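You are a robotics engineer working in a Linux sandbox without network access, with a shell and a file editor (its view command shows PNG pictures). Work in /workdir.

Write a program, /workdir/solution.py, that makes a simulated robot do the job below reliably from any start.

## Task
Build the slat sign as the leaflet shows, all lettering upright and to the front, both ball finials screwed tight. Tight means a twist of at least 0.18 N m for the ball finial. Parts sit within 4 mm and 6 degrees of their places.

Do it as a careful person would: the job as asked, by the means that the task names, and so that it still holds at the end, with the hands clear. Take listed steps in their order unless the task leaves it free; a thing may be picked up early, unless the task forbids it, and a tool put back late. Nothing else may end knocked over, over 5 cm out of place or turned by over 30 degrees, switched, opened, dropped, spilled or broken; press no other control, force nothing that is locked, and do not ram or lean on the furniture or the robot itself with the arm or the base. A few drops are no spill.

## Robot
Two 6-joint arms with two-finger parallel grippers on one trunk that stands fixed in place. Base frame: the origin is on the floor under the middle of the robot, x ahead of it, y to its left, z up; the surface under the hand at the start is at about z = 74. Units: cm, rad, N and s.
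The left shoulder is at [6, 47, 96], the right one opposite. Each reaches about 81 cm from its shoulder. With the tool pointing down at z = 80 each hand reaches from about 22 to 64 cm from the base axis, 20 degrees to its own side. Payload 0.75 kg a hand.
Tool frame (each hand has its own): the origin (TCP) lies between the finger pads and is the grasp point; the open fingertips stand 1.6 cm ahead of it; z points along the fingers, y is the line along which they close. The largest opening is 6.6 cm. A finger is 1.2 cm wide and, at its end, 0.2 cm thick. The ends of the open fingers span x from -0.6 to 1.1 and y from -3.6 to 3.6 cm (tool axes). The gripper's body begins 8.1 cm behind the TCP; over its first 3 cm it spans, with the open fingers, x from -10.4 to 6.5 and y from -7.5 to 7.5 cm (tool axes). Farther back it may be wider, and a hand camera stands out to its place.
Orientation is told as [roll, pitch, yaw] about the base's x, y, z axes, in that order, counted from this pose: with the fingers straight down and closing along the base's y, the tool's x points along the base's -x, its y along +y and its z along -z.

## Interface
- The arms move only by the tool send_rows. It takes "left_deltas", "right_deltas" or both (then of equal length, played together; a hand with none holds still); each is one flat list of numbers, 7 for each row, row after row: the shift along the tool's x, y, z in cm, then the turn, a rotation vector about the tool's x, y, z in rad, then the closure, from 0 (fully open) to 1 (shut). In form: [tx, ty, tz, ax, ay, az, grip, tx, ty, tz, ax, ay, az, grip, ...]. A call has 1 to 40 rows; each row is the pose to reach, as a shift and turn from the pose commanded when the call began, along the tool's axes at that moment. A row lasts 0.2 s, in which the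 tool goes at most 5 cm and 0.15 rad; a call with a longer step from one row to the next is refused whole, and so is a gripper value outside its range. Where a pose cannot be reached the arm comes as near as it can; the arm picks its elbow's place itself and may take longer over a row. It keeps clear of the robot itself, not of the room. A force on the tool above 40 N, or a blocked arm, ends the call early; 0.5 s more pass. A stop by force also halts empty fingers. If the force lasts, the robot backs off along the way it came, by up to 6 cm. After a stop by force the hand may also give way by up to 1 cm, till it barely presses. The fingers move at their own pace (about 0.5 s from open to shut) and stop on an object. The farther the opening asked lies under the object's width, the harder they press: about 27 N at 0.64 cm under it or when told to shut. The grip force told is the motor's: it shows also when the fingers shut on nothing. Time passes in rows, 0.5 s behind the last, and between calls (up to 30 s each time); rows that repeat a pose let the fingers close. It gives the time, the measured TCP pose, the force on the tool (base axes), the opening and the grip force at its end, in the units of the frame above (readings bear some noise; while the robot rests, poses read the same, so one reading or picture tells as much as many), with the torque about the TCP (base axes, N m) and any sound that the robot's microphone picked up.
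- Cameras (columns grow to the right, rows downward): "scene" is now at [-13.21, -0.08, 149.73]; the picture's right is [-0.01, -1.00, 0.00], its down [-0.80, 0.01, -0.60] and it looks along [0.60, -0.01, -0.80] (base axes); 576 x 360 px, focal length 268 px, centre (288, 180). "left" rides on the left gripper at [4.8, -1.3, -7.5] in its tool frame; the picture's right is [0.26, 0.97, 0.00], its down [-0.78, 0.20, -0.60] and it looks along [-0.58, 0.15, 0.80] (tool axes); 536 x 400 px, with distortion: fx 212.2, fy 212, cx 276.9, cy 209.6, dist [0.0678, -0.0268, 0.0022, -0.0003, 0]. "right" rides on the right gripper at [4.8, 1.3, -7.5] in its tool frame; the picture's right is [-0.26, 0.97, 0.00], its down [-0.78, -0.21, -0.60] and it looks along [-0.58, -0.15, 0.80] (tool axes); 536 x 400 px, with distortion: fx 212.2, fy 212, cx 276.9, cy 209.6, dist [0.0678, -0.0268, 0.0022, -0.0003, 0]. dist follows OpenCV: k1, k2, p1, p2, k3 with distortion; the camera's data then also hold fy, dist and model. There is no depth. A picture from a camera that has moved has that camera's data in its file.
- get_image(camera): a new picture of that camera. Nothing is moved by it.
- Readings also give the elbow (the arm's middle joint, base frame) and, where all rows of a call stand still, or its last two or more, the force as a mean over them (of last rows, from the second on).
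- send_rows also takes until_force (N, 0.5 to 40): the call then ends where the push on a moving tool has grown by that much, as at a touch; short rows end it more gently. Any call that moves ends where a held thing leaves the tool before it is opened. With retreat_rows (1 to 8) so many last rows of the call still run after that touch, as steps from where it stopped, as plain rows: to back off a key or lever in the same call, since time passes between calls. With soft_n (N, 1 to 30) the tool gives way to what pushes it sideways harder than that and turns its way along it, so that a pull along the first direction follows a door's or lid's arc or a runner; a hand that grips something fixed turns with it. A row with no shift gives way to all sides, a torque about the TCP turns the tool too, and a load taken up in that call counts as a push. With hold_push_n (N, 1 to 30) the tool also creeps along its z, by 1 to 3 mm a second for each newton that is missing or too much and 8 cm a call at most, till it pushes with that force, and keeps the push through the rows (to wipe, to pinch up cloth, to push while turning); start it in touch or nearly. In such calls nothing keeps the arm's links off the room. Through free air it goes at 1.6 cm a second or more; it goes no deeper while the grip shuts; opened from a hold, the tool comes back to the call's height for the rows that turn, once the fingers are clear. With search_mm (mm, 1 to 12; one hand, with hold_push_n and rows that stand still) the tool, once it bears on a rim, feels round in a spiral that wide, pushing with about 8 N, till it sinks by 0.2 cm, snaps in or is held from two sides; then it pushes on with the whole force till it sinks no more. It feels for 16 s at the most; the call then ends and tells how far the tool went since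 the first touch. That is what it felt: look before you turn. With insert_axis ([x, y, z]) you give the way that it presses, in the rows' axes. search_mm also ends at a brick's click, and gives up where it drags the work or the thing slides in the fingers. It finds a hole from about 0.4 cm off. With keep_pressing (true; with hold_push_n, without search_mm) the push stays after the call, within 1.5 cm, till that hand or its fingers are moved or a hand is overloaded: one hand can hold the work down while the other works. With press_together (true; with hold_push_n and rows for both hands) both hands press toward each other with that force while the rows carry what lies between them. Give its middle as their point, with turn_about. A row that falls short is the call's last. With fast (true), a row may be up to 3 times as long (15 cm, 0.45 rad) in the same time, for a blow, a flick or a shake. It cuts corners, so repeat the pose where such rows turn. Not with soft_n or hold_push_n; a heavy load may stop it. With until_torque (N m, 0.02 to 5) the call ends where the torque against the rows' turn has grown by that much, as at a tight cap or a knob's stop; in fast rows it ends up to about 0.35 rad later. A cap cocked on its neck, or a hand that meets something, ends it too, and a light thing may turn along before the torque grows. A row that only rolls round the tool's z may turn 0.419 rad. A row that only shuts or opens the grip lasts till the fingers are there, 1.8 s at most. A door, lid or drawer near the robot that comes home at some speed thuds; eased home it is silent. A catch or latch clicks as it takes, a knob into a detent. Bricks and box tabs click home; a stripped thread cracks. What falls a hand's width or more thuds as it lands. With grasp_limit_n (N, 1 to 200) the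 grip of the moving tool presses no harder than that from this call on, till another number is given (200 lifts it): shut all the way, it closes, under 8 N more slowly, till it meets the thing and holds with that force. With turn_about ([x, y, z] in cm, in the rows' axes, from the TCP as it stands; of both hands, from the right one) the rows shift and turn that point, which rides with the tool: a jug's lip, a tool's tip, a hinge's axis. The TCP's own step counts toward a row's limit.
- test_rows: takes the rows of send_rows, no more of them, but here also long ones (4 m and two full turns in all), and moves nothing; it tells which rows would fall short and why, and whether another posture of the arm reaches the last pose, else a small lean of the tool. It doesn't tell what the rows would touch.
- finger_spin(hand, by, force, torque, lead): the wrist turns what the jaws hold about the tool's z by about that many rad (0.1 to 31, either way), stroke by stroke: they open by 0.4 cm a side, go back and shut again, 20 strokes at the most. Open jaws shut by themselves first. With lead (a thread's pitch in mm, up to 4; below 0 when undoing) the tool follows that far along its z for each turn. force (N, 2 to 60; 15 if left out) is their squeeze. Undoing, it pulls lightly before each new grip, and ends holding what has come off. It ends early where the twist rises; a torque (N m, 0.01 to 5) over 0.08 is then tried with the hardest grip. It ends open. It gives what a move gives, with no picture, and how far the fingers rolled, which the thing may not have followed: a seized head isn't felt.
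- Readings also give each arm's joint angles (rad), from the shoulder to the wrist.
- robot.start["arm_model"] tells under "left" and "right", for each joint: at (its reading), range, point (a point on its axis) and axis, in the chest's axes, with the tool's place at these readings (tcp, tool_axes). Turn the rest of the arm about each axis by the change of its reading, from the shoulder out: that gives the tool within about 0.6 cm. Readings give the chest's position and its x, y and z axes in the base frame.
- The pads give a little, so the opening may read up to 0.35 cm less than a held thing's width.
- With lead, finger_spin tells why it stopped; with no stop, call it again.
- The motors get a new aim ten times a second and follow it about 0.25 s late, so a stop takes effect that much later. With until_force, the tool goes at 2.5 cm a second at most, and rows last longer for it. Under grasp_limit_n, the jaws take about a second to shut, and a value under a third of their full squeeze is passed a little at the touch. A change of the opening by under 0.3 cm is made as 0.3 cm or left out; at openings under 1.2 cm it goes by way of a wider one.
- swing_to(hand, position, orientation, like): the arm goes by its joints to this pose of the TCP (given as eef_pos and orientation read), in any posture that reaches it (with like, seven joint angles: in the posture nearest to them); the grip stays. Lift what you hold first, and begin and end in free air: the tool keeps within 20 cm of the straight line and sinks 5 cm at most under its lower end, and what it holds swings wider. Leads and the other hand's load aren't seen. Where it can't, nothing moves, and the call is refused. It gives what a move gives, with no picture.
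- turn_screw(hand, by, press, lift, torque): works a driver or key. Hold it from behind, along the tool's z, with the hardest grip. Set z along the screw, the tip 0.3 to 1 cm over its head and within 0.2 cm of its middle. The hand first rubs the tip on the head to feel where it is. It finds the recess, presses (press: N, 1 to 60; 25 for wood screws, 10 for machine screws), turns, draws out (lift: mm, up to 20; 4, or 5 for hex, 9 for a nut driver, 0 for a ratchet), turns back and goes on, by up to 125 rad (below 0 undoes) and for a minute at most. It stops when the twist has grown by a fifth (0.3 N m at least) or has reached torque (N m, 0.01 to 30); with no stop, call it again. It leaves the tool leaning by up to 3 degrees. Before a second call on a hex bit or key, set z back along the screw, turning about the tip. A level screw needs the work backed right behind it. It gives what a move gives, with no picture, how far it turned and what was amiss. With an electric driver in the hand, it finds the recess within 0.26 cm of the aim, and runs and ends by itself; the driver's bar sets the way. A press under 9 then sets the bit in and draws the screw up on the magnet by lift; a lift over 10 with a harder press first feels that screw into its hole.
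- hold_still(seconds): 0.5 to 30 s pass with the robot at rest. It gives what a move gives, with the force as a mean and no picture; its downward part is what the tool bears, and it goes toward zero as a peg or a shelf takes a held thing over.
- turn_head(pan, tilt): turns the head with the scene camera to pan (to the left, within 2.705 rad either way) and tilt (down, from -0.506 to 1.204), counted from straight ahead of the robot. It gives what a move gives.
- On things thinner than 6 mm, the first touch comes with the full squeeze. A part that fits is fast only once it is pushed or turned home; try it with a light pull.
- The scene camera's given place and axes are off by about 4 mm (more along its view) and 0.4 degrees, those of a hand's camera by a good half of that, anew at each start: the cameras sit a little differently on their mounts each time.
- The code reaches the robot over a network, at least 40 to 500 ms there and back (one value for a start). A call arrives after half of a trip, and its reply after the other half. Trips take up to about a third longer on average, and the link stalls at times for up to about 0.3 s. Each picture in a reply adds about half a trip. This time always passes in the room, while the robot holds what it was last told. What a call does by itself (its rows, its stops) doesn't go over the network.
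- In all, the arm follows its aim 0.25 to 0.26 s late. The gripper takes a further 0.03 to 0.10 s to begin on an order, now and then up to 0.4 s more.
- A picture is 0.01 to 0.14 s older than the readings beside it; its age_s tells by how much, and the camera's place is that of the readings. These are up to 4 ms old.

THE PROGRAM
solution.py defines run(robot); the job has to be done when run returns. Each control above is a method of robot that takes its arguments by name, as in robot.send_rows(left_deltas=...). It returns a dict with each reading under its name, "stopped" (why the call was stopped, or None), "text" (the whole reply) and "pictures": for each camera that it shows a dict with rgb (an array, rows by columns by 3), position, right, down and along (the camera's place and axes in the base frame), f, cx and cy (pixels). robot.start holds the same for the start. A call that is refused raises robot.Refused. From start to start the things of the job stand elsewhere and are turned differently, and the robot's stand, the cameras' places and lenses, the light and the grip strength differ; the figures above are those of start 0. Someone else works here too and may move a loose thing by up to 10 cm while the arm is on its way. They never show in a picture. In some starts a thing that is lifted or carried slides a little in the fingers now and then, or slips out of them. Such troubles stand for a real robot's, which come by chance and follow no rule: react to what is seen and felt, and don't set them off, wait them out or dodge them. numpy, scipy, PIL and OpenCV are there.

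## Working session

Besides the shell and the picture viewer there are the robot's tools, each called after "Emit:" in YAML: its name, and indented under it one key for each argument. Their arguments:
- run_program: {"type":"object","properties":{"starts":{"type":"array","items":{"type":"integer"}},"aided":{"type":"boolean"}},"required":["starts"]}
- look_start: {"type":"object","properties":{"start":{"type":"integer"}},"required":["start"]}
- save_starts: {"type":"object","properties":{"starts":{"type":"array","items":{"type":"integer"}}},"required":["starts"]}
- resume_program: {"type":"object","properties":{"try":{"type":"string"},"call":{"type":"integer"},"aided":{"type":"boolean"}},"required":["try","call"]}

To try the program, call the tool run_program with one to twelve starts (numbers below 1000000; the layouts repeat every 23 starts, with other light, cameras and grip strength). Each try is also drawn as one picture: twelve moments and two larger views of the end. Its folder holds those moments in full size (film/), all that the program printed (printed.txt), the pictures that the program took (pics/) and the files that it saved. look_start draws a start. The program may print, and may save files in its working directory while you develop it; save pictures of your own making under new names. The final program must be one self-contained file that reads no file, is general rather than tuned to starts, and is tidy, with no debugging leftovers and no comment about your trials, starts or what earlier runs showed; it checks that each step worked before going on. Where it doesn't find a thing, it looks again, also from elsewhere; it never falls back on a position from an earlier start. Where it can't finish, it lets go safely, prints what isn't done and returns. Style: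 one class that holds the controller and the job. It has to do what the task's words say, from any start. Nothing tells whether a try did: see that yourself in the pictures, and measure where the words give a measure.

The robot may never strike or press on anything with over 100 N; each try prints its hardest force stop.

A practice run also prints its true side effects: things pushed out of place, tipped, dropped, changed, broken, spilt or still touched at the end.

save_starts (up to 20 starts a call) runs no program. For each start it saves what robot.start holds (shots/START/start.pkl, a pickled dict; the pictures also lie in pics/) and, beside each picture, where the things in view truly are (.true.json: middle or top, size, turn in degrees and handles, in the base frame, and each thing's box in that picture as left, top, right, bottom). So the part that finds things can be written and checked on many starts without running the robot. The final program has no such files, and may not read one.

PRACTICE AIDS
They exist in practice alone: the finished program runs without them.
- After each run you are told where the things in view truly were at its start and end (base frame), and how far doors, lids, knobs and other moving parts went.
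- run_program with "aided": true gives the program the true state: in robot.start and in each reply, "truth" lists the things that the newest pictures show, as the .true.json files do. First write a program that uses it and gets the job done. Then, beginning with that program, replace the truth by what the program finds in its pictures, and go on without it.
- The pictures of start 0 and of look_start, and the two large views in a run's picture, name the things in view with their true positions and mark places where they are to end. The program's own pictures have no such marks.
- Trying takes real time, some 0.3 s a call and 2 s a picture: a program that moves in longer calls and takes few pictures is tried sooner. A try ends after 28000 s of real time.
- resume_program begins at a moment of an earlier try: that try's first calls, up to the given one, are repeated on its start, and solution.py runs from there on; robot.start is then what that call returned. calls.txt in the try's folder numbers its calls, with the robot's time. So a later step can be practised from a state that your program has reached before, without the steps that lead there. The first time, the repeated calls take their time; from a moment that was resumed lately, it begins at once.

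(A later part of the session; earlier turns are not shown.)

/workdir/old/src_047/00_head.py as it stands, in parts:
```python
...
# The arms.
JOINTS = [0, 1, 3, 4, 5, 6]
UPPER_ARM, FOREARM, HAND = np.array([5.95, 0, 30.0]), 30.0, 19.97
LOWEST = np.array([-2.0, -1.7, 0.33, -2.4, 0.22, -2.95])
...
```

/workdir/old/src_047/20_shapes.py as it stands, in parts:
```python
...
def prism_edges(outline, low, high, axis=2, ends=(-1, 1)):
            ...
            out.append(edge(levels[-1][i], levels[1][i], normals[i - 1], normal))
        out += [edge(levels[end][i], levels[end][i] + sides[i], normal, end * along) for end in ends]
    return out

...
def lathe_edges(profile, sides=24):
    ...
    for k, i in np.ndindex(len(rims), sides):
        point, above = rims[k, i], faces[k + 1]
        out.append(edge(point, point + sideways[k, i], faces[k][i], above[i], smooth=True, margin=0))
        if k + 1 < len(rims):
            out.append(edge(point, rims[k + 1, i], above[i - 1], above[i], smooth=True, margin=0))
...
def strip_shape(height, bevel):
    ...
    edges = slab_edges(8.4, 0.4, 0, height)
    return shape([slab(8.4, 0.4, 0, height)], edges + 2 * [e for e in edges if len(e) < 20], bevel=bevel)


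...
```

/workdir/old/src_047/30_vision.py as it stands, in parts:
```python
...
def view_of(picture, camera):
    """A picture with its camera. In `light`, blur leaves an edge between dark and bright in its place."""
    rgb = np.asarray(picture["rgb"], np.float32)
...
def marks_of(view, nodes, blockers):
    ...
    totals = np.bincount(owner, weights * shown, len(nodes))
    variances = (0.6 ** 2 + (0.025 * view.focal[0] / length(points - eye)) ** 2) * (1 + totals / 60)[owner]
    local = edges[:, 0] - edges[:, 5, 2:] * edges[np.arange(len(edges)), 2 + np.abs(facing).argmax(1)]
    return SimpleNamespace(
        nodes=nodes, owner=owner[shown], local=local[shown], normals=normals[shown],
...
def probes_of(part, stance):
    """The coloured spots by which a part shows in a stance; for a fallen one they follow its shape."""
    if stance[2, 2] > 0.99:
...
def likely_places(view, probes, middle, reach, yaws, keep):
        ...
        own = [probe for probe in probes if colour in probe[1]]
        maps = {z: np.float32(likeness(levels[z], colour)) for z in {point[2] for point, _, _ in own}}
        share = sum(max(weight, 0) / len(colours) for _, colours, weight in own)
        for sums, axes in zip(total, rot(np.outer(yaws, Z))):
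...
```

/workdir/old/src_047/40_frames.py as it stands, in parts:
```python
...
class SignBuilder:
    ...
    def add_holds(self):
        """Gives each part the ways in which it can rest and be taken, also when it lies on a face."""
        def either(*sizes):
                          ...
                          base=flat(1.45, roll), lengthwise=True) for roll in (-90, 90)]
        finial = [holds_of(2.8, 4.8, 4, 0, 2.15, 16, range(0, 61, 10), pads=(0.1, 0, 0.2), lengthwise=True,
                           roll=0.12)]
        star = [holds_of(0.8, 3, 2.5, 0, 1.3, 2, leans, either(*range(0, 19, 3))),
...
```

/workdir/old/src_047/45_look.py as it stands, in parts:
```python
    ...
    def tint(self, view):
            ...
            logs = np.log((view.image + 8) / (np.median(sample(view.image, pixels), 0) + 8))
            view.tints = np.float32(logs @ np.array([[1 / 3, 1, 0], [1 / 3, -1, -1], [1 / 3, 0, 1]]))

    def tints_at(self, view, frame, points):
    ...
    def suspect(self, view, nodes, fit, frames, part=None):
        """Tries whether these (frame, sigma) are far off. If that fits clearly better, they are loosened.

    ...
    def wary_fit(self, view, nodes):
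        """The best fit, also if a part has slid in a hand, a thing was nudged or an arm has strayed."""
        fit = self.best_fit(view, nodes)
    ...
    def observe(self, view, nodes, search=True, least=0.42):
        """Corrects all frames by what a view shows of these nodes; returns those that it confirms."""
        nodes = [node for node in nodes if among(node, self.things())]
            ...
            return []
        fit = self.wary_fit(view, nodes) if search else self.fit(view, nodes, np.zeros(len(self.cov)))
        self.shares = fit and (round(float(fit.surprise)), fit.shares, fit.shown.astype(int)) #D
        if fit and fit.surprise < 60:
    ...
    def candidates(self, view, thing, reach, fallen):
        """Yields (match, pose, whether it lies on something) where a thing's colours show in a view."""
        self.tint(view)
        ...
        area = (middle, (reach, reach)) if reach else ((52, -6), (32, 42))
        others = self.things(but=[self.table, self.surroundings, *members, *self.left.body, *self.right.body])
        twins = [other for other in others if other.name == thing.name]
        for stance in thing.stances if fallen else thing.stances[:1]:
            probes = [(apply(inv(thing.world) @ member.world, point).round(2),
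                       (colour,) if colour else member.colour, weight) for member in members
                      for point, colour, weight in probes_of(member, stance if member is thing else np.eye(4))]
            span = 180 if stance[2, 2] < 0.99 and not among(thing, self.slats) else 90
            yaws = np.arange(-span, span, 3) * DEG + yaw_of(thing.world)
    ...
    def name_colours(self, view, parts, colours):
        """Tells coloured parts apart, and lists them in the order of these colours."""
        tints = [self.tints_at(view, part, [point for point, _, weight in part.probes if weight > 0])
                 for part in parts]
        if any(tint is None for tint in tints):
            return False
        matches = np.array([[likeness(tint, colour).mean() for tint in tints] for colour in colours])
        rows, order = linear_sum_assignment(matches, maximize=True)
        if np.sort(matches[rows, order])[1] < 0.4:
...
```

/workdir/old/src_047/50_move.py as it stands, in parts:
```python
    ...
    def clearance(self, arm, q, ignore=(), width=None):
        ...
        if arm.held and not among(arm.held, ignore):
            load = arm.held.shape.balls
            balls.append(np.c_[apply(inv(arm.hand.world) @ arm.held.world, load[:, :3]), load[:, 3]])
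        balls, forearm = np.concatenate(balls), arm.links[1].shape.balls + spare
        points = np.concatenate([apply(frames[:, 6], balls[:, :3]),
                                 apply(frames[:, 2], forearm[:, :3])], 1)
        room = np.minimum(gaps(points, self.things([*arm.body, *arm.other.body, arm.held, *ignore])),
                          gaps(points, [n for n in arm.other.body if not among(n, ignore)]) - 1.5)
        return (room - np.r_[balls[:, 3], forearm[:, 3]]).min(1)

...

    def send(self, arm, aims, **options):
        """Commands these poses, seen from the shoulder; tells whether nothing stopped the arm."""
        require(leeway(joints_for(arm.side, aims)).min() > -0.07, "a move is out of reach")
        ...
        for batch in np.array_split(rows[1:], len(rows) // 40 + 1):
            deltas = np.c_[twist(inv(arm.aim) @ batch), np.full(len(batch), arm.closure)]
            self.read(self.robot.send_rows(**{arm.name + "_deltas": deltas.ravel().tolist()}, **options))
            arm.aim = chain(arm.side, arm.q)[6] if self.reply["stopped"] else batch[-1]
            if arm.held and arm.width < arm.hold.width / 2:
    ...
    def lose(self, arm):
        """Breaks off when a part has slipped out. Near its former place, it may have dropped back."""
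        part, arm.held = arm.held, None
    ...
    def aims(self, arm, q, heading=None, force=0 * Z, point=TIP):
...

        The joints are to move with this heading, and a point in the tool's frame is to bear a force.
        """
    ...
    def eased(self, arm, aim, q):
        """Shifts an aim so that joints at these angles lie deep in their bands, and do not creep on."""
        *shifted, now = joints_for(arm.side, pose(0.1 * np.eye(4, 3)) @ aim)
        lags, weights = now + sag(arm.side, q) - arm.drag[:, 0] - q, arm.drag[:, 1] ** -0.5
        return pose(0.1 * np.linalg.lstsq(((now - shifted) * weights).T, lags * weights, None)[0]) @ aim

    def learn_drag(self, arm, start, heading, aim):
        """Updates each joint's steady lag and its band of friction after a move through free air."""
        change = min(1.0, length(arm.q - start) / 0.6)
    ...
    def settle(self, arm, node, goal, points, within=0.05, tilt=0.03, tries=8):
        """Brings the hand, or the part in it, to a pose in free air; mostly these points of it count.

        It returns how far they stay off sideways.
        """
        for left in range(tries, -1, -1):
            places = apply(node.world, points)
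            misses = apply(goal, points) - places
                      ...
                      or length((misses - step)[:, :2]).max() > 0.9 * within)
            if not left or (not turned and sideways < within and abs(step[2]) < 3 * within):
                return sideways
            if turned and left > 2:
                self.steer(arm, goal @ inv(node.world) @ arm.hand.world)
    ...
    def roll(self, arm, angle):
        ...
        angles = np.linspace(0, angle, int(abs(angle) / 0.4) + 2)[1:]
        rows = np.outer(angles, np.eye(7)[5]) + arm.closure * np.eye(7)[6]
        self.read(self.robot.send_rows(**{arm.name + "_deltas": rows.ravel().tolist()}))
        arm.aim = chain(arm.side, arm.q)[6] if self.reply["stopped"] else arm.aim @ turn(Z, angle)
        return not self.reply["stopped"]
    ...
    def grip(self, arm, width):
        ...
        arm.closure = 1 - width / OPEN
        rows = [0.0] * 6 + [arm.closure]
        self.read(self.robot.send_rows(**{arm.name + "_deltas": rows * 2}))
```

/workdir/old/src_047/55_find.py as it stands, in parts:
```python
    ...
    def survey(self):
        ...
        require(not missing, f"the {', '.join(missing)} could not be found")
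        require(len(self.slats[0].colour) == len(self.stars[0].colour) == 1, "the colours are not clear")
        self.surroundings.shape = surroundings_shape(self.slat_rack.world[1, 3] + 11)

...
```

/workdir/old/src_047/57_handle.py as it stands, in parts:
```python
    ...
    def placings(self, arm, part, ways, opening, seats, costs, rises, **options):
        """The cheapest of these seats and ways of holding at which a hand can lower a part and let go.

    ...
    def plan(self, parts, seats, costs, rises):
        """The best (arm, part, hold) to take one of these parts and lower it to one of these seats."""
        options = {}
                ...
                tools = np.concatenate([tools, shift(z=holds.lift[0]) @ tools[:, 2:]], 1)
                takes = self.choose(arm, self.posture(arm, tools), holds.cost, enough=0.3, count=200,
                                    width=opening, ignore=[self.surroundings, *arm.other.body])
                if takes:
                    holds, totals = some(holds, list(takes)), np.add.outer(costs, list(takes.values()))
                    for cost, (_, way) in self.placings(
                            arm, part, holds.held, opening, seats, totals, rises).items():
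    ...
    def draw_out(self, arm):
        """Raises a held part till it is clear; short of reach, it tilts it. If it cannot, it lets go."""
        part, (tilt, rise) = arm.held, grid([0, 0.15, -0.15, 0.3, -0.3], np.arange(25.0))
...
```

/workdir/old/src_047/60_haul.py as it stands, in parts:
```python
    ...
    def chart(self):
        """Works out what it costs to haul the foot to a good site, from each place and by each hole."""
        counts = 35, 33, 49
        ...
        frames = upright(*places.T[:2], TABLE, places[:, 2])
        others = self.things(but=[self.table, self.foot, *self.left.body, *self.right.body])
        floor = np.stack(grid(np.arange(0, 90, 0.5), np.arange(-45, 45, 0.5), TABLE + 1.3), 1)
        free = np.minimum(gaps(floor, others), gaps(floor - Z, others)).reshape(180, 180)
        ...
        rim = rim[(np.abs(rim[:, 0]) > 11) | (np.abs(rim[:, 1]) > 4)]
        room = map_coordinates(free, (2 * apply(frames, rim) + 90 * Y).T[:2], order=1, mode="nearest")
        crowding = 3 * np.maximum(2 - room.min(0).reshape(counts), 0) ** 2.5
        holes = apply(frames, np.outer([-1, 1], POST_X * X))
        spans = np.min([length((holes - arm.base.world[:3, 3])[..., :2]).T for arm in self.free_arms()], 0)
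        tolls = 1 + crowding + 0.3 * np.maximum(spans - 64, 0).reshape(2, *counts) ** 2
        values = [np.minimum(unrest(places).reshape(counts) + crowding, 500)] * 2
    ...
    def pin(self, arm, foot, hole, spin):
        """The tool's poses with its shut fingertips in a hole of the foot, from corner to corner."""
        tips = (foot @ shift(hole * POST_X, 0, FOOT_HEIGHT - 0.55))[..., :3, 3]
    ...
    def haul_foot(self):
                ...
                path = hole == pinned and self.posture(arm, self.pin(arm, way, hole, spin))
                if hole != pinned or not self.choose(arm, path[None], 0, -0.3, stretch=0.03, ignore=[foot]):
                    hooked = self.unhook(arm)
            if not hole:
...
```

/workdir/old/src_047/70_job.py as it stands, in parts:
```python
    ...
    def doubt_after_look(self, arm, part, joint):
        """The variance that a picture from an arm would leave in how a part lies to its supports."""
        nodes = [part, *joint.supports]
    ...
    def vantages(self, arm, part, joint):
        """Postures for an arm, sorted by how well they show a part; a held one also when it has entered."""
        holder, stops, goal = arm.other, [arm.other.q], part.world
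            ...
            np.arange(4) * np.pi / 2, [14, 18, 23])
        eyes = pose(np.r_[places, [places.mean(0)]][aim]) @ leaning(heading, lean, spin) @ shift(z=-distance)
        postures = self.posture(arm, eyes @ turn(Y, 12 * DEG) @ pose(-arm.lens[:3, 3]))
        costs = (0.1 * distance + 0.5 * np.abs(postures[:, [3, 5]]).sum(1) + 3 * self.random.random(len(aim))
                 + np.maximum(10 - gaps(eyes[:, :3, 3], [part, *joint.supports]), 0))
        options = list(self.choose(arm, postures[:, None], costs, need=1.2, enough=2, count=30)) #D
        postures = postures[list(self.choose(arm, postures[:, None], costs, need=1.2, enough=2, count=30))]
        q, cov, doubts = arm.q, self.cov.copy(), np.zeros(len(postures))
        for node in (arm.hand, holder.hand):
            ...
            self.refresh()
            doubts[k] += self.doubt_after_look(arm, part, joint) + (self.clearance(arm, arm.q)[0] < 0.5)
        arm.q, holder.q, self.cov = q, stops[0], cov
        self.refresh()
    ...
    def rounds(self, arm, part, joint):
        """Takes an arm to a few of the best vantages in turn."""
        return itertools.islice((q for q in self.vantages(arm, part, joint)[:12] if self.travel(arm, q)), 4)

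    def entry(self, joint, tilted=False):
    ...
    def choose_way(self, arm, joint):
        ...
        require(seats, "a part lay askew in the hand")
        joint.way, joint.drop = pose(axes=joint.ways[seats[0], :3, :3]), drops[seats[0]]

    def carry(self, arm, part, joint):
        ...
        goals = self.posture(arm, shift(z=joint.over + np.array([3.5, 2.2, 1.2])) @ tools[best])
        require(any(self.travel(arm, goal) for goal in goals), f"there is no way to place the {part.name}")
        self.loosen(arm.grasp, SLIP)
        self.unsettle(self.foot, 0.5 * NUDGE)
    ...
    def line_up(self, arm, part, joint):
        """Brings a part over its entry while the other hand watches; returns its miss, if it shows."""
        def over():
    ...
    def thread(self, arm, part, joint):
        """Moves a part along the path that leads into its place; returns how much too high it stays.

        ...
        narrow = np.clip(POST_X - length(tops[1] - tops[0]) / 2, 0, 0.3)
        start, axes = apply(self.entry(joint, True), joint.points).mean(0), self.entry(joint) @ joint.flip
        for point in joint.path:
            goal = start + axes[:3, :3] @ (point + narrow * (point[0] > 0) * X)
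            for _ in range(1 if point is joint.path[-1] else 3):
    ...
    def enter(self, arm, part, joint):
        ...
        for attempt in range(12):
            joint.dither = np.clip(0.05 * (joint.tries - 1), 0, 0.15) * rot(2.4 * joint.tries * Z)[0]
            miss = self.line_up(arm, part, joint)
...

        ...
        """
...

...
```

```bash
cd /workdir; rm -rf old/src_047; cp -r src old/src_047; cat > tmp/ed.py <<'EOF'
import sys,glob
def sub(a,b):
    fs=[f for f in glob.glob('/workdir/src/*.py') if a in open(f).read()]
    assert len(fs)==1 and open(fs[0]).read().count(a)==1,(a,fs)
    s=open(fs[0]).read(); open(fs[0],'w').write(s.replace(a,b))
sub("JOINTS = [0, 1, 3, 4, 5, 6]\n","")
sub("""        out += [edge(levels[end][i], levels[end][i] + sides[i], normal, end * along) for end in ends]
""","""        for end in ends:
            out.append(edge(levels[end][i], levels[end][i] + sides[i], normal, end * along))
""")
sub("""        point, above = rims[k, i], faces[k + 1]
        out.append(edge(point, point + sideways[k, i], faces[k][i], above[i], smooth=True, margin=0))
""","""        point, below, above = rims[k, i], faces[k], faces[k + 1]
        out.append(edge(point, point + sideways[k, i], below[i], above[i], smooth=True, margin=0))
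""")
sub("""    return shape([slab(8.4, 0.4, 0, height)], edges + 2 * [e for e in edges if len(e) < 20], bevel=bevel)
""","""    edges += 2 * [e for e in edges if len(e) < 20]
    return shape([slab(8.4, 0.4, 0, height)], edges, bevel=bevel)
""")
sub("""box((55, -120, 70), (100, -62, 106))], balls=[])""","""box((55, -120, 70), (100, -62, 106))],
                 balls=[])""")
sub('''"""A picture with its camera. In `light`, blur leaves an edge between dark and bright in its place."""''','''"""A picture with its camera. In `light`, blur does not shift the edges."""''')
sub("""    variances = (0.6 ** 2 + (0.025 * view.focal[0] / length(points - eye)) ** 2) * (1 + totals / 60)[owner]
    local = edges[:, 0] - edges[:, 5, 2:] * edges[np.arange(len(edges)), 2 + np.abs(facing).argmax(1)]
""","""    variances = 0.6 ** 2 + (0.025 * view.focal[0] / length(points - eye)) ** 2
    variances *= (1 + totals / 60)[owner]
    fronts = edges[np.arange(len(edges)), 2 + np.abs(facing).argmax(1)]
    local = edges[:, 0] - edges[:, 5, 2:] * fronts
""")
sub('''"""The coloured spots by which a part shows in a stance; for a fallen one they follow its shape."""''','''"""The coloured spots by which a part shows in a stance; if fallen, they follow its shape."""''')
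sub("""        maps = {z: np.float32(likeness(levels[z], colour)) for z in {point[2] for point, _, _ in own}}
""","""        heights = {point[2] for point, _, _ in own}
        maps = {height: np.float32(likeness(levels[height], colour)) for height in heights}
""")
sub("""        self.table = self.add("table", form=shape([box((10, -150, 60), (150, 150, TABLE))], balls=[]))
""","""        top = box((10, -150, 60), (150, 150, TABLE))
        self.table = self.add("table", form=shape([top], balls=[]))
""")
sub('''"""Gives each part the ways in which it can rest and be taken, also when it lies on a face."""''','''"""Gives each part the ways in which it can rest and be taken, also when it has fallen."""''')
sub("""        finial = [holds_of(2.8, 4.8, 4, 0, 2.15, 16, range(0, 61, 10), pads=(0.1, 0, 0.2), lengthwise=True,
                           roll=0.12)]""","""        finial = [holds_of(2.8, 4.8, 4, 0, 2.15, 16, range(0, 61, 10), pads=(0.1, 0, 0.2),
                           lengthwise=True, roll=0.12)]""")
sub("""        for parts, turns, holds in (
""","""        lying = turn(Y, np.pi / 2) @ turn(Z, np.arange(4) * np.pi / 2)
        for parts, turns, holds in (
""")
sub("""                (self.finials, turn(X, [0, 73 * DEG]), finial),
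                (self.posts, turn(Y, np.pi / 2) @ turn(Z, np.arange(4) * np.pi / 2), [post_holds()])):""","""                (self.finials, turn(X, [0, 73 * DEG]), finial),
                (self.posts, lying, [post_holds()])):""")
sub("""            view.tints = np.float32(logs @ np.array([[1 / 3, 1, 0], [1 / 3, -1, -1], [1 / 3, 0, 1]]))
""","""            view.tints = np.float32(logs @ [[1 / 3, 1, 0], [1 / 3, -1, -1], [1 / 3, 0, 1]])
""")
sub('''"""Tries whether these (frame, sigma) are far off. If that fits clearly better, they are loosened.''','''"""Tries whether these (frame, sigma) are far off, and loosens them if that fits better.''')
sub('''"""The best fit, also if a part has slid in a hand, a thing was nudged or an arm has strayed."""''','''"""The best fit, also if a part slid in a hand, a thing was nudged or an arm strayed."""''')
sub('''"""Corrects all frames by what a view shows of these nodes; returns those that it confirms."""''','''"""Corrects all frames by what a view shows of these nodes; returns those it confirms."""''')
sub("""        fit = self.wary_fit(view, nodes) if search else self.fit(view, nodes, np.zeros(len(self.cov)))
""","""        fit = self.wary_fit(view, nodes) if search else self.fit(view, nodes, 0 * self.cov[0])
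""")
sub('''"""Yields (match, pose, whether it lies on something) where a thing's colours show in a view."""''','''"""Yields (match, pose, whether it lies on something) where a thing's colours show."""''')
sub("""        others = self.things(but=[self.table, self.surroundings, *members, *self.left.body, *self.right.body])
""","""        others = self.obstacles(self.surroundings, *members)
""")
sub("""        others = self.things(but=[self.table, part, *self.left.body, *self.right.body])
        room = gaps(apply(seats, part.shape.balls[:, :3]), others).min(1)
""","""        room = gaps(apply(seats, part.shape.balls[:, :3]), self.obstacles(part)).min(1)
""")
sub("""        others = self.things(but=[self.table, self.foot, *self.left.body, *self.right.body])
""","""        others = self.obstacles(self.foot)
""")
sub('''    def children(self, node):''','''    def obstacles(self, *but):
        """All that stands on the table."""
        return self.things(but=[self.table, *self.left.body, *self.right.body, *but])

    def children(self, node):''')
sub("""                       (colour,) if colour else member.colour, weight) for member in members
                      for point, colour, weight in probes_of(member, stance if member is thing else np.eye(4))]
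""","""                       (colour,) if colour else member.colour, weight)
                      for member in members for point, colour, weight
                      in probes_of(member, stance if member is thing else np.eye(4))]
""")
sub("""        tints = [self.tints_at(view, part, [point for point, _, weight in part.probes if weight > 0])
                 for part in parts]
""","""        points = [point for point, _, weight in parts[0].probes if weight > 0]
        tints = [self.tints_at(view, part, points) for part in parts]
""")
sub("""        matches = np.array([[likeness(tint, colour).mean() for tint in tints] for colour in colours])
""","""        matches = np.array([[likeness(tint, colour).mean() for tint in tints]
                            for colour in colours])
""")
sub("""            load = arm.held.shape.balls
            balls.append(np.c_[apply(inv(arm.hand.world) @ arm.held.world, load[:, :3]), load[:, 3]])
""","""            load, place = arm.held.shape.balls, inv(arm.hand.world) @ arm.held.world
            balls.append(np.c_[apply(place, load[:, :3]), load[:, 3]])
""")
sub("""        room = np.minimum(gaps(points, self.things([*arm.body, *arm.other.body, arm.held, *ignore])),
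                          gaps(points, [n for n in arm.other.body if not among(n, ignore)]) - 1.5)
""","""        things = self.things(but=[*arm.body, *arm.other.body, arm.held, *ignore])
        limbs = [node for node in arm.other.body if not among(node, ignore)]
        room = np.minimum(gaps(points, things), gaps(points, limbs) - 1.5)
""")
sub('''    def send(self, arm, aims, **options):
''','''    def send_rows(self, arm, steps):
        """Sends shifts and turns of the tool, with the fingers' present closure."""
        rows = np.c_[steps, np.full(len(steps), arm.closure)]
        self.read(self.robot.send_rows(**{arm.name + "_deltas": rows.ravel().tolist()}))

    def send(self, arm, aims):
''')
sub("""            deltas = np.c_[twist(inv(arm.aim) @ batch), np.full(len(batch), arm.closure)]
            self.read(self.robot.send_rows(**{arm.name + "_deltas": deltas.ravel().tolist()}, **options))
""","""            self.send_rows(arm, twist(inv(arm.aim) @ batch))
""")
sub("""        rows = np.outer(angles, np.eye(7)[5]) + arm.closure * np.eye(7)[6]
        self.read(self.robot.send_rows(**{arm.name + "_deltas": rows.ravel().tolist()}))
""","""        self.send_rows(arm, np.outer(angles, np.eye(6)[5]))
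""")
sub("""        rows = [0.0] * 6 + [arm.closure]
        self.read(self.robot.send_rows(**{arm.name + "_deltas": rows * 2}))
""","""        self.send_rows(arm, np.zeros((2, 6)))
""")
sub('''"""Breaks off when a part has slipped out. Near its former place, it may have dropped back."""''','''"""Breaks off when a part has slipped out. Near its old place, it may have dropped back."""''')
sub("The joints are to move with this heading, and a point in the tool's frame is to bear a force.","The joints are to move with this heading, and a point of the tool is to bear a force.")
sub('''"""Shifts an aim so that joints at these angles lie deep in their bands, and do not creep on."""''','''"""Shifts an aim so that joints at these angles lie deep in their bands and stay put."""''')
sub("""        return pose(0.1 * np.linalg.lstsq(((now - shifted) * weights).T, lags * weights, None)[0]) @ aim
""","""        step = np.linalg.lstsq(((now - shifted) * weights).T, lags * weights, rcond=None)[0]
        return pose(0.1 * step) @ aim
""")
sub('''"""Updates each joint's steady lag and its band of friction after a move through free air."""''','''"""Updates each joint's steady lag and its band of friction after a move in free air."""''')
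sub('''"""Brings the hand, or the part in it, to a pose in free air; mostly these points of it count.

        It returns how far they stay off sideways.
        """''','''"""Brings the hand, or the part in it, to a pose in free air; mostly these points count."""''')
sub("""        for left in range(tries, -1, -1):
            places = apply(node.world, points)""","""        for left in range(tries, 0, -1):
            places = apply(node.world, points)""")
sub("""            if not left or (not turned and sideways < within and abs(step[2]) < 3 * within):
                return sideways
""","""            if not turned and sideways < within and abs(step[2]) < 3 * within:
                return
""")
sub("""        require(len(self.slats[0].colour) == len(self.stars[0].colour) == 1, "the colours are not clear")
""","""        require(len(self.slats[0].colour) == len(self.stars[0].colour) == 1,
                "the colours are not clear")
""")
sub('''"""The cheapest of these seats and ways of holding at which a hand can lower a part and let go.''','''"""The cheapest of these seats and ways of holding at which a hand can set a part down.''')
sub('''"""The best (arm, part, hold) to take one of these parts and lower it to one of these seats."""''','''"""The best (arm, part, hold) to take one of these parts to one of these seats."""''')
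sub("""                takes = self.choose(arm, self.posture(arm, tools), holds.cost, enough=0.3, count=200,
                                    width=opening, ignore=[self.surroundings, *arm.other.body])
                if takes:
                    holds, totals = some(holds, list(takes)), np.add.outer(costs, list(takes.values()))
""","""                takes = self.choose(
                    arm, self.posture(arm, tools), holds.cost, enough=0.3, count=200,
                    width=opening, ignore=[self.surroundings, *arm.other.body])
                if takes:
                    holds, totals = some(holds, [*takes]), np.add.outer(costs, [*takes.values()])
""")
sub('''"""Raises a held part till it is clear; short of reach, it tilts it. If it cannot, it lets go."""''','''"""Raises a held part till it is clear, tilted if need be. If it cannot, it lets go."""''')
sub('''"""Stands a part on the table out of the foot's way, where one of these arms reaches it well.''','''"""Stands a part out of the foot's way, where one of these arms reaches it well.''')
sub('''"""Works out what it costs to haul the foot to a good site, from each place and by each hole."""''','''"""Works out what it costs to haul the foot to the site, from each place by each hole."""''')
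sub("""        room = map_coordinates(free, (2 * apply(frames, rim) + 90 * Y).T[:2], order=1, mode="nearest")
""","""        cells = (2 * apply(frames, rim) + 90 * Y).T[:2]
        room = map_coordinates(free, cells, order=1, mode="nearest")
""")
sub("""        spans = np.min([length((holes - arm.base.world[:3, 3])[..., :2]).T for arm in self.free_arms()], 0)
""","""        spans = np.min([length((holes - arm.base.world[:3, 3])[..., :2]).T
                        for arm in self.free_arms()], 0)
""")
sub('''"""The tool's poses with its shut fingertips in a hole of the foot, from corner to corner."""''','''"""The tool's poses with its shut fingertips in a hole of the foot, corner to corner."""''')
sub("""                if hole != pinned or not self.choose(arm, path[None], 0, -0.3, stretch=0.03, ignore=[foot]):
""","""                if hole != pinned or not self.choose(arm, path[None], 0, -0.3, stretch=0.03,
                                                     ignore=[foot]):
""")
sub('''"""The variance that a picture from an arm would leave in how a part lies to its supports."""''','''"""The variance that an arm's picture would leave in how a part lies to its supports."""''')
sub('''"""Postures for an arm, sorted by how well they show a part; a held one also when it has entered."""''','''"""Postures for an arm, sorted by how well they show a part, also once it has entered."""''')
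sub("""        eyes = pose(np.r_[places, [places.mean(0)]][aim]) @ leaning(heading, lean, spin) @ shift(z=-distance)
""","""        targets = np.r_[places, [places.mean(0)]][aim]
        eyes = pose(targets) @ leaning(heading, lean, spin) @ shift(z=-distance)
""")
sub("""        costs = (0.1 * distance + 0.5 * np.abs(postures[:, [3, 5]]).sum(1) + 3 * self.random.random(len(aim))
                 + np.maximum(10 - gaps(eyes[:, :3, 3], [part, *joint.supports]), 0))
        options = list(self.choose(arm, postures[:, None], costs, need=1.2, enough=2, count=30)) #D
        postures = postures[list(self.choose(arm, postures[:, None], costs, need=1.2, enough=2, count=30))]
""","""        costs = (0.1 * distance + 0.5 * np.abs(postures[:, [3, 5]]).sum(1)
                 + 3 * self.random.random(len(aim))
                 + np.maximum(10 - gaps(eyes[:, :3, 3], [part, *joint.supports]), 0))
        options = list(self.choose(arm, postures[:, None], costs, need=1.2, enough=2, count=30))
        postures = postures[options]
""")
sub("""            doubts[k] += self.doubt_after_look(arm, part, joint) + (self.clearance(arm, arm.q)[0] < 0.5)
""","""            crowded = self.clearance(arm, arm.q)[0] < 0.5
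            doubts[k] += self.doubt_after_look(arm, part, joint) + crowded
""")
sub("""        return itertools.islice((q for q in self.vantages(arm, part, joint)[:12] if self.travel(arm, q)), 4)
""","""        best = self.vantages(arm, part, joint)[:12]
        return itertools.islice((q for q in best if self.travel(arm, q)), 4)
""")
sub("""        require(any(self.travel(arm, goal) for goal in goals), f"there is no way to place the {part.name}")
""","""        require(any(self.travel(arm, goal) for goal in goals),
                f"there is no way to place the {part.name}")
""")
sub('''"""Brings a part over its entry while the other hand watches; returns its miss, if it shows."""''','''"""Brings a part over its entry while the other hand watches; returns its miss, if seen."""''')
sub('''"""Moves a part along the path that leads into its place; returns how much too high it stays.''','''"""Moves a part along the path into its place; returns how much too high it stays.''')
sub("""        start, axes = apply(self.entry(joint, True), joint.points).mean(0), self.entry(joint) @ joint.flip
""","""        start = apply(self.entry(joint, True), joint.points).mean(0)
        axes = (self.entry(joint) @ joint.flip)[:3, :3]
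""")
sub("goal = start + axes[:3, :3] @ (point","goal = start + axes @ (point")
sub("""            joint.dither = np.clip(0.05 * (joint.tries - 1), 0, 0.15) * rot(2.4 * joint.tries * Z)[0]
""","""            spread = np.clip(0.05 * (joint.tries - 1), 0, 0.15)
            joint.dither = spread * rot(2.4 * joint.tries * Z)[0]
""")
sub("""        self.put(part, inv(joint.parent.world) @ joint.seat() @ joint.way, joint.sigma, joint.parent)
""","""        rest = inv(joint.parent.world) @ joint.seat() @ joint.way
        self.put(part, rest, joint.sigma, joint.parent)
""")
sub('''"""Sets one of these parts in its place, and returns it. It takes up where a mishap left off."""''','''"""Sets one of these parts in its place and returns it; goes on where a mishap left off."""''')
sub("""            drops = joint.ways[:, 2, 3]
            arm, part, hold = self.plan(parts, joint.seat() @ joint.ways, 3 * drops, joint.rise - drops)
""","""            arm, part, hold = self.plan(parts, *self.seats_of(joint))
""")
sub("""        drops = joint.ways[:, 2, 3]
        seats = self.lies_well(arm) and self.seats_in_reach(
            arm, joint.seat() @ joint.ways, 3 * drops, joint.rise - drops)
""","""        seats = self.lies_well(arm) and self.seats_in_reach(arm, *self.seats_of(joint))
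""")
sub("""        joint.way, joint.drop = pose(axes=joint.ways[seats[0], :3, :3]), drops[seats[0]]
""","""        way = joint.ways[seats[0]]
        joint.way, joint.drop = pose(axes=way[:3, :3]), way[2, 3]
""")
sub('''    def choose_way(self, arm, joint):''','''    def seats_of(self, joint):
        """The poses in which a part may be let go, their costs, and the way down to each."""
        drops = joint.ways[:, 2, 3]
        return joint.seat() @ joint.ways, 3 * drops, joint.rise - drops

    def choose_way(self, arm, joint):''')
sub("It returns the greatest twist, over the idle torques: those read while the finial ran freely.","It returns the greatest twist over the idle torques, read while the finial ran freely.")
sub('''"""Turns a finial tight stroke by stroke, while the other hand keeps the sign from turning along."""''','''"""Turns a finial tight stroke by stroke, while the other hand holds the sign."""''')
sub("""        require(self.travel(arm, np.r_[goal[:5], arm.side * STROKE / 2]), "no hand reaches the finial from above")
""","""        require(self.travel(arm, np.r_[goal[:5], arm.side * STROKE / 2]),
                "no hand reaches the finial from above")
""")
sub('''"""The leaflet's steps, each as the parts that will do and the joint that takes one of them."""''','''"""The leaflet's steps, each as the parts that will do and the joint for one of them."""''')
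sub("""                "parent": parent, "seat": seat, "depth": depth, "points": np.array(points, float),
                "play": play, "sigma": sigma, "supports": [parent], "ways": np.eye(4)[None], "push": 0,
                "over": over, "rise": depth + over + 2, "tilt": np.eye(4), "path": [-Z],
                "tries": 0, "dither": 0 * Z, **extra})
""","""                "parent": parent, "seat": seat, "depth": depth, "points": np.array(points, float),
                "play": play, "sigma": sigma, "supports": [parent], "ways": np.eye(4)[None],
                "over": over, "rise": depth + over + 2, "tilt": np.eye(4), "path": [-Z],
                "push": 0, "tries": 0, "dither": 0 * Z, **extra})
""")
sub("""                foot, lambda: foot.world @ upright(x, 0, FOOT_HEIGHT, yaw), TENON, [-TENON * Z], 0.06,
                [0.03, 0.03, 0.05, 0.01, 0.01, 0.02], push=12)
        level, drops = 0.0, shift(z=np.arange(0.2, 10, 0.7))
        for slat in self.slats:
            for parts, height, ways in ((self.spacers, SPACER_HEIGHT, np.concatenate(drops[:, None] @ flips)),
                                        ([slat], SLAT_HEIGHT, drops)):
                yield parts, joint(
                    foot, lambda: self.gate(POST_HEIGHT) @ shift(z=level - POST_HEIGHT), POST_HEIGHT - level,
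                    [-8.4 * X, 8.4 * X], 0.12, [0.1, 0.1, 0.2, 0.015, 0.015, 0.004], supports=self.posts,
                    ways=ways, over=STUD + 0.4, tilt=shift(8.4) @ turn(Y, 4 * DEG) @ shift(-8.4),
                    path=[(0, 0, 0.6), (-0.3, 0, -0.4), (0.28, 0, -0.7), (0.25, 0, -2.1)])
                level += height
        yield [rail], joint(foot, lambda: self.gate(POST_HEIGHT), STUD, [-POST_X * X, POST_X * X], 0.08,
                            [0.1, 0.1, 0.1, 0.01, 0.005, 0.008], supports=self.posts, ways=flips, push=8)
""","""                foot, lambda: foot.world @ upright(x, 0, FOOT_HEIGHT, yaw), TENON, [-TENON * Z],
                0.06, [0.03, 0.03, 0.05, 0.01, 0.01, 0.02], push=12)
        depth, drops = POST_HEIGHT, shift(z=np.arange(0.2, 10, 0.7))
        either_way = np.concatenate(drops[:, None] @ flips)
        for slat in self.slats:
            for parts, height, ways in ((self.spacers, SPACER_HEIGHT, either_way),
                                        ([slat], SLAT_HEIGHT, drops)):
                yield parts, joint(
                    foot, lambda: self.gate() @ shift(z=-depth), depth, [-8.4 * X, 8.4 * X], 0.12,
                    [0.1, 0.1, 0.2, 0.015, 0.015, 0.004], supports=self.posts, ways=ways,
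                    over=STUD + 0.4, tilt=shift(8.4) @ turn(Y, 4 * DEG) @ shift(-8.4),
                    path=[(0, 0, 0.6), (-0.3, 0, -0.4), (0.28, 0, -0.7), (0.25, 0, -2.1)])
                depth -= height
        yield [rail], joint(
            foot, self.gate, STUD, [-POST_X * X, POST_X * X], 0.08,
            [0.1, 0.1, 0.1, 0.01, 0.005, 0.008], supports=self.posts, ways=flips, push=8)
""")
sub('''    def gate(self, height):
        """The frame midway between the two posts, at this height over the foot."""
        left, right = sorted((apply(post.world, height * Z) for post in self.posts),''','''    def gate(self):
        """The frame midway between the tops of the two posts."""
        left, right = sorted((apply(post.world, POST_HEIGHT * Z) for post in self.posts),''')
sub('''"""Draws the hands back after a mishap, and makes sure of the foot and of the part in work."""''','''"""Draws the hands back after a mishap, and makes sure of the foot and the part in work."""''')
sub("""        for k, (parts, joint) in enumerate(self.steps()):
            if k < len(self.built): continue #D
""","""        done = len(self.built) #D
        for parts, joint in self.steps():
            if (done := done - 1) >= 0: continue #D
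""")
EOF
python tmp/ed.py && python tools/build.py && awk 'length>100{print FNR": "length": "$0}' solution.py; grep -n "self.doubt(\|def doubt(\|= self.settle\|self.send(.*=" solution.py; grep -n -A3 "^$" solution.py | grep -c . ; python - <<'EOF'
import re
s=open('/workdir/solution.py').read()
for m in re.finditer(r'\n{4,}',s): print('many blank lines at',s[:m.start()].count('\n')+1)
for m in re.finditer(r'[^\n]\n(def|class) ',s): print('no blank at',s[:m.start()].count('\n')+1)
EOF
```

```text
2186 lines
896:    def doubt(self, node, seen_from=None):
1103
many blank lines at 410
```

```bash
cd /workdir; cat > tmp/ed.py <<'EOF'
import sys,glob
def sub(a,b):
    fs=[f for f in glob.glob('/workdir/src/*.py') if a in open(f).read()]
    assert len(fs)==1 and open(fs[0]).read().count(a)==1,(a,fs)
    s=open(fs[0]).read(); open(fs[0],'w').write(s.replace(a,b))
sub('''    def doubt(self, node, seen_from=None):
        """The standard errors of a frame along and about its own axes."""
        rows = np.linalg.solve(screws(node.world), self.motion(node) - self.motion(seen_from))
        return np.sqrt(np.abs(np.diag(rows @ self.cov @ rows.T)))

''','')
sub("self.doubt(part, joint.supports[0])","doubt(self, part, joint.supports[0])")
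sub("""            print("The sign is built.")
        except (RuntimeError, self.robot.Refused) as error:
""","""            print("The sign is built.")
        except Exception as error:
            print(traceback.format_exc()) #D
""")
sub("""            except (RuntimeError, self.robot.Refused) as error:
                print(f"On leaving""","""            except Exception as error:
                print(f"On leaving""")
f='/workdir/src/25_holds.py'; s=open(f).read().lstrip('\n')
open(f,'w').write("# ---------------------------------------------------------------------------------------------\n# Ways to hold a part, and to haul the foot.\n\n"+s)
open('/workdir/tools/harness.py','a').write('''def doubt(self, node, seen_from=None):
    rows = np.linalg.solve(screws(node.world), self.motion(node) - self.motion(seen_from))
    return np.sqrt(np.abs(np.diag(rows @ self.cov @ rows.T)))
''')
EOF
python tmp/ed.py; python tools/build.py; sed -n 404,418p solution.py; sed -n 476,486p solution.py; python tools/build.py tmp/full.py; timeout 500 python tmp/p4.py "[4]" "[(30,0,-92)]" | cut -c1-200
```

```text
2183 lines


def hand_shape(side):
    """The gripper's body with its cameras."""
    return shape([box((-3, -7.5, -10.2), (1.7, 7.5, -7.6)), box((-3.8, -3, -21), (2.2, 3, -10)),
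                  box((-10.4, -2.5, -14.2), (-4, 0, -9.8)), box((-10.4, 0, -14.2), (-4, 2.5, -9.8)),
                  box((3.6, -1.6 - 1.3 * side, -10), (6.6, 1.6 - 1.3 * side, -7.1))])


# ---------------------------------------------------------------------------------------------
# Ways to hold a part, and to haul the foot.

def holds_of(width, opening, lift, xs, zs, sides, leans, tilts=0, pads=TIP, base=np.eye(4),
             lengthwise=False, risk=0, roll=0):
    """Ways to take a part, each as three tool poses in its frame that lead up to the grasp.
    cells = (places - CHART_CORNER) / CHART_CELL
    cells[..., 2] %= table.shape[2] - 1
    return map_coordinates(table, np.moveaxis(cells, -1, 0), order=1, cval=500)

# ---------------------------------------------------------------------------------------------
# Pictures.

def view_of(picture, camera):
    """A picture with its camera. In `light`, blur does not shift the edges."""
    rgb = np.asarray(picture["rgb"], np.float32)
    return SimpleNamespace(
2299 lines
4 28 [ 30.   0. -92.] m m m l3 l3 r30 l22 r18 l11 r7 l3 r1 l1 r1 l1 r0 l0 [3] r0 [3] r6 r9 r18 31
```

```bash
cd /workdir; printf '\n\n' >> src/25_holds.py; python - <<'EOF'
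import re
s=open('/workdir/src/25_holds.py').read().rstrip('\n')+'\n\n\n'; open('/workdir/src/25_holds.py','w').write(s)
EOF
python tools/build.py; sed -n 477,484p solution.py; python tools/build.py tmp/full.py; rm -rf old/src_048; cp -r src old/src_048
```

```text
2184 lines
    cells[..., 2] %= table.shape[2] - 1
    return map_coordinates(table, np.moveaxis(cells, -1, 0), order=1, cval=500)


# ---------------------------------------------------------------------------------------------
# Pictures.

def view_of(picture, camera):
2300 lines
```

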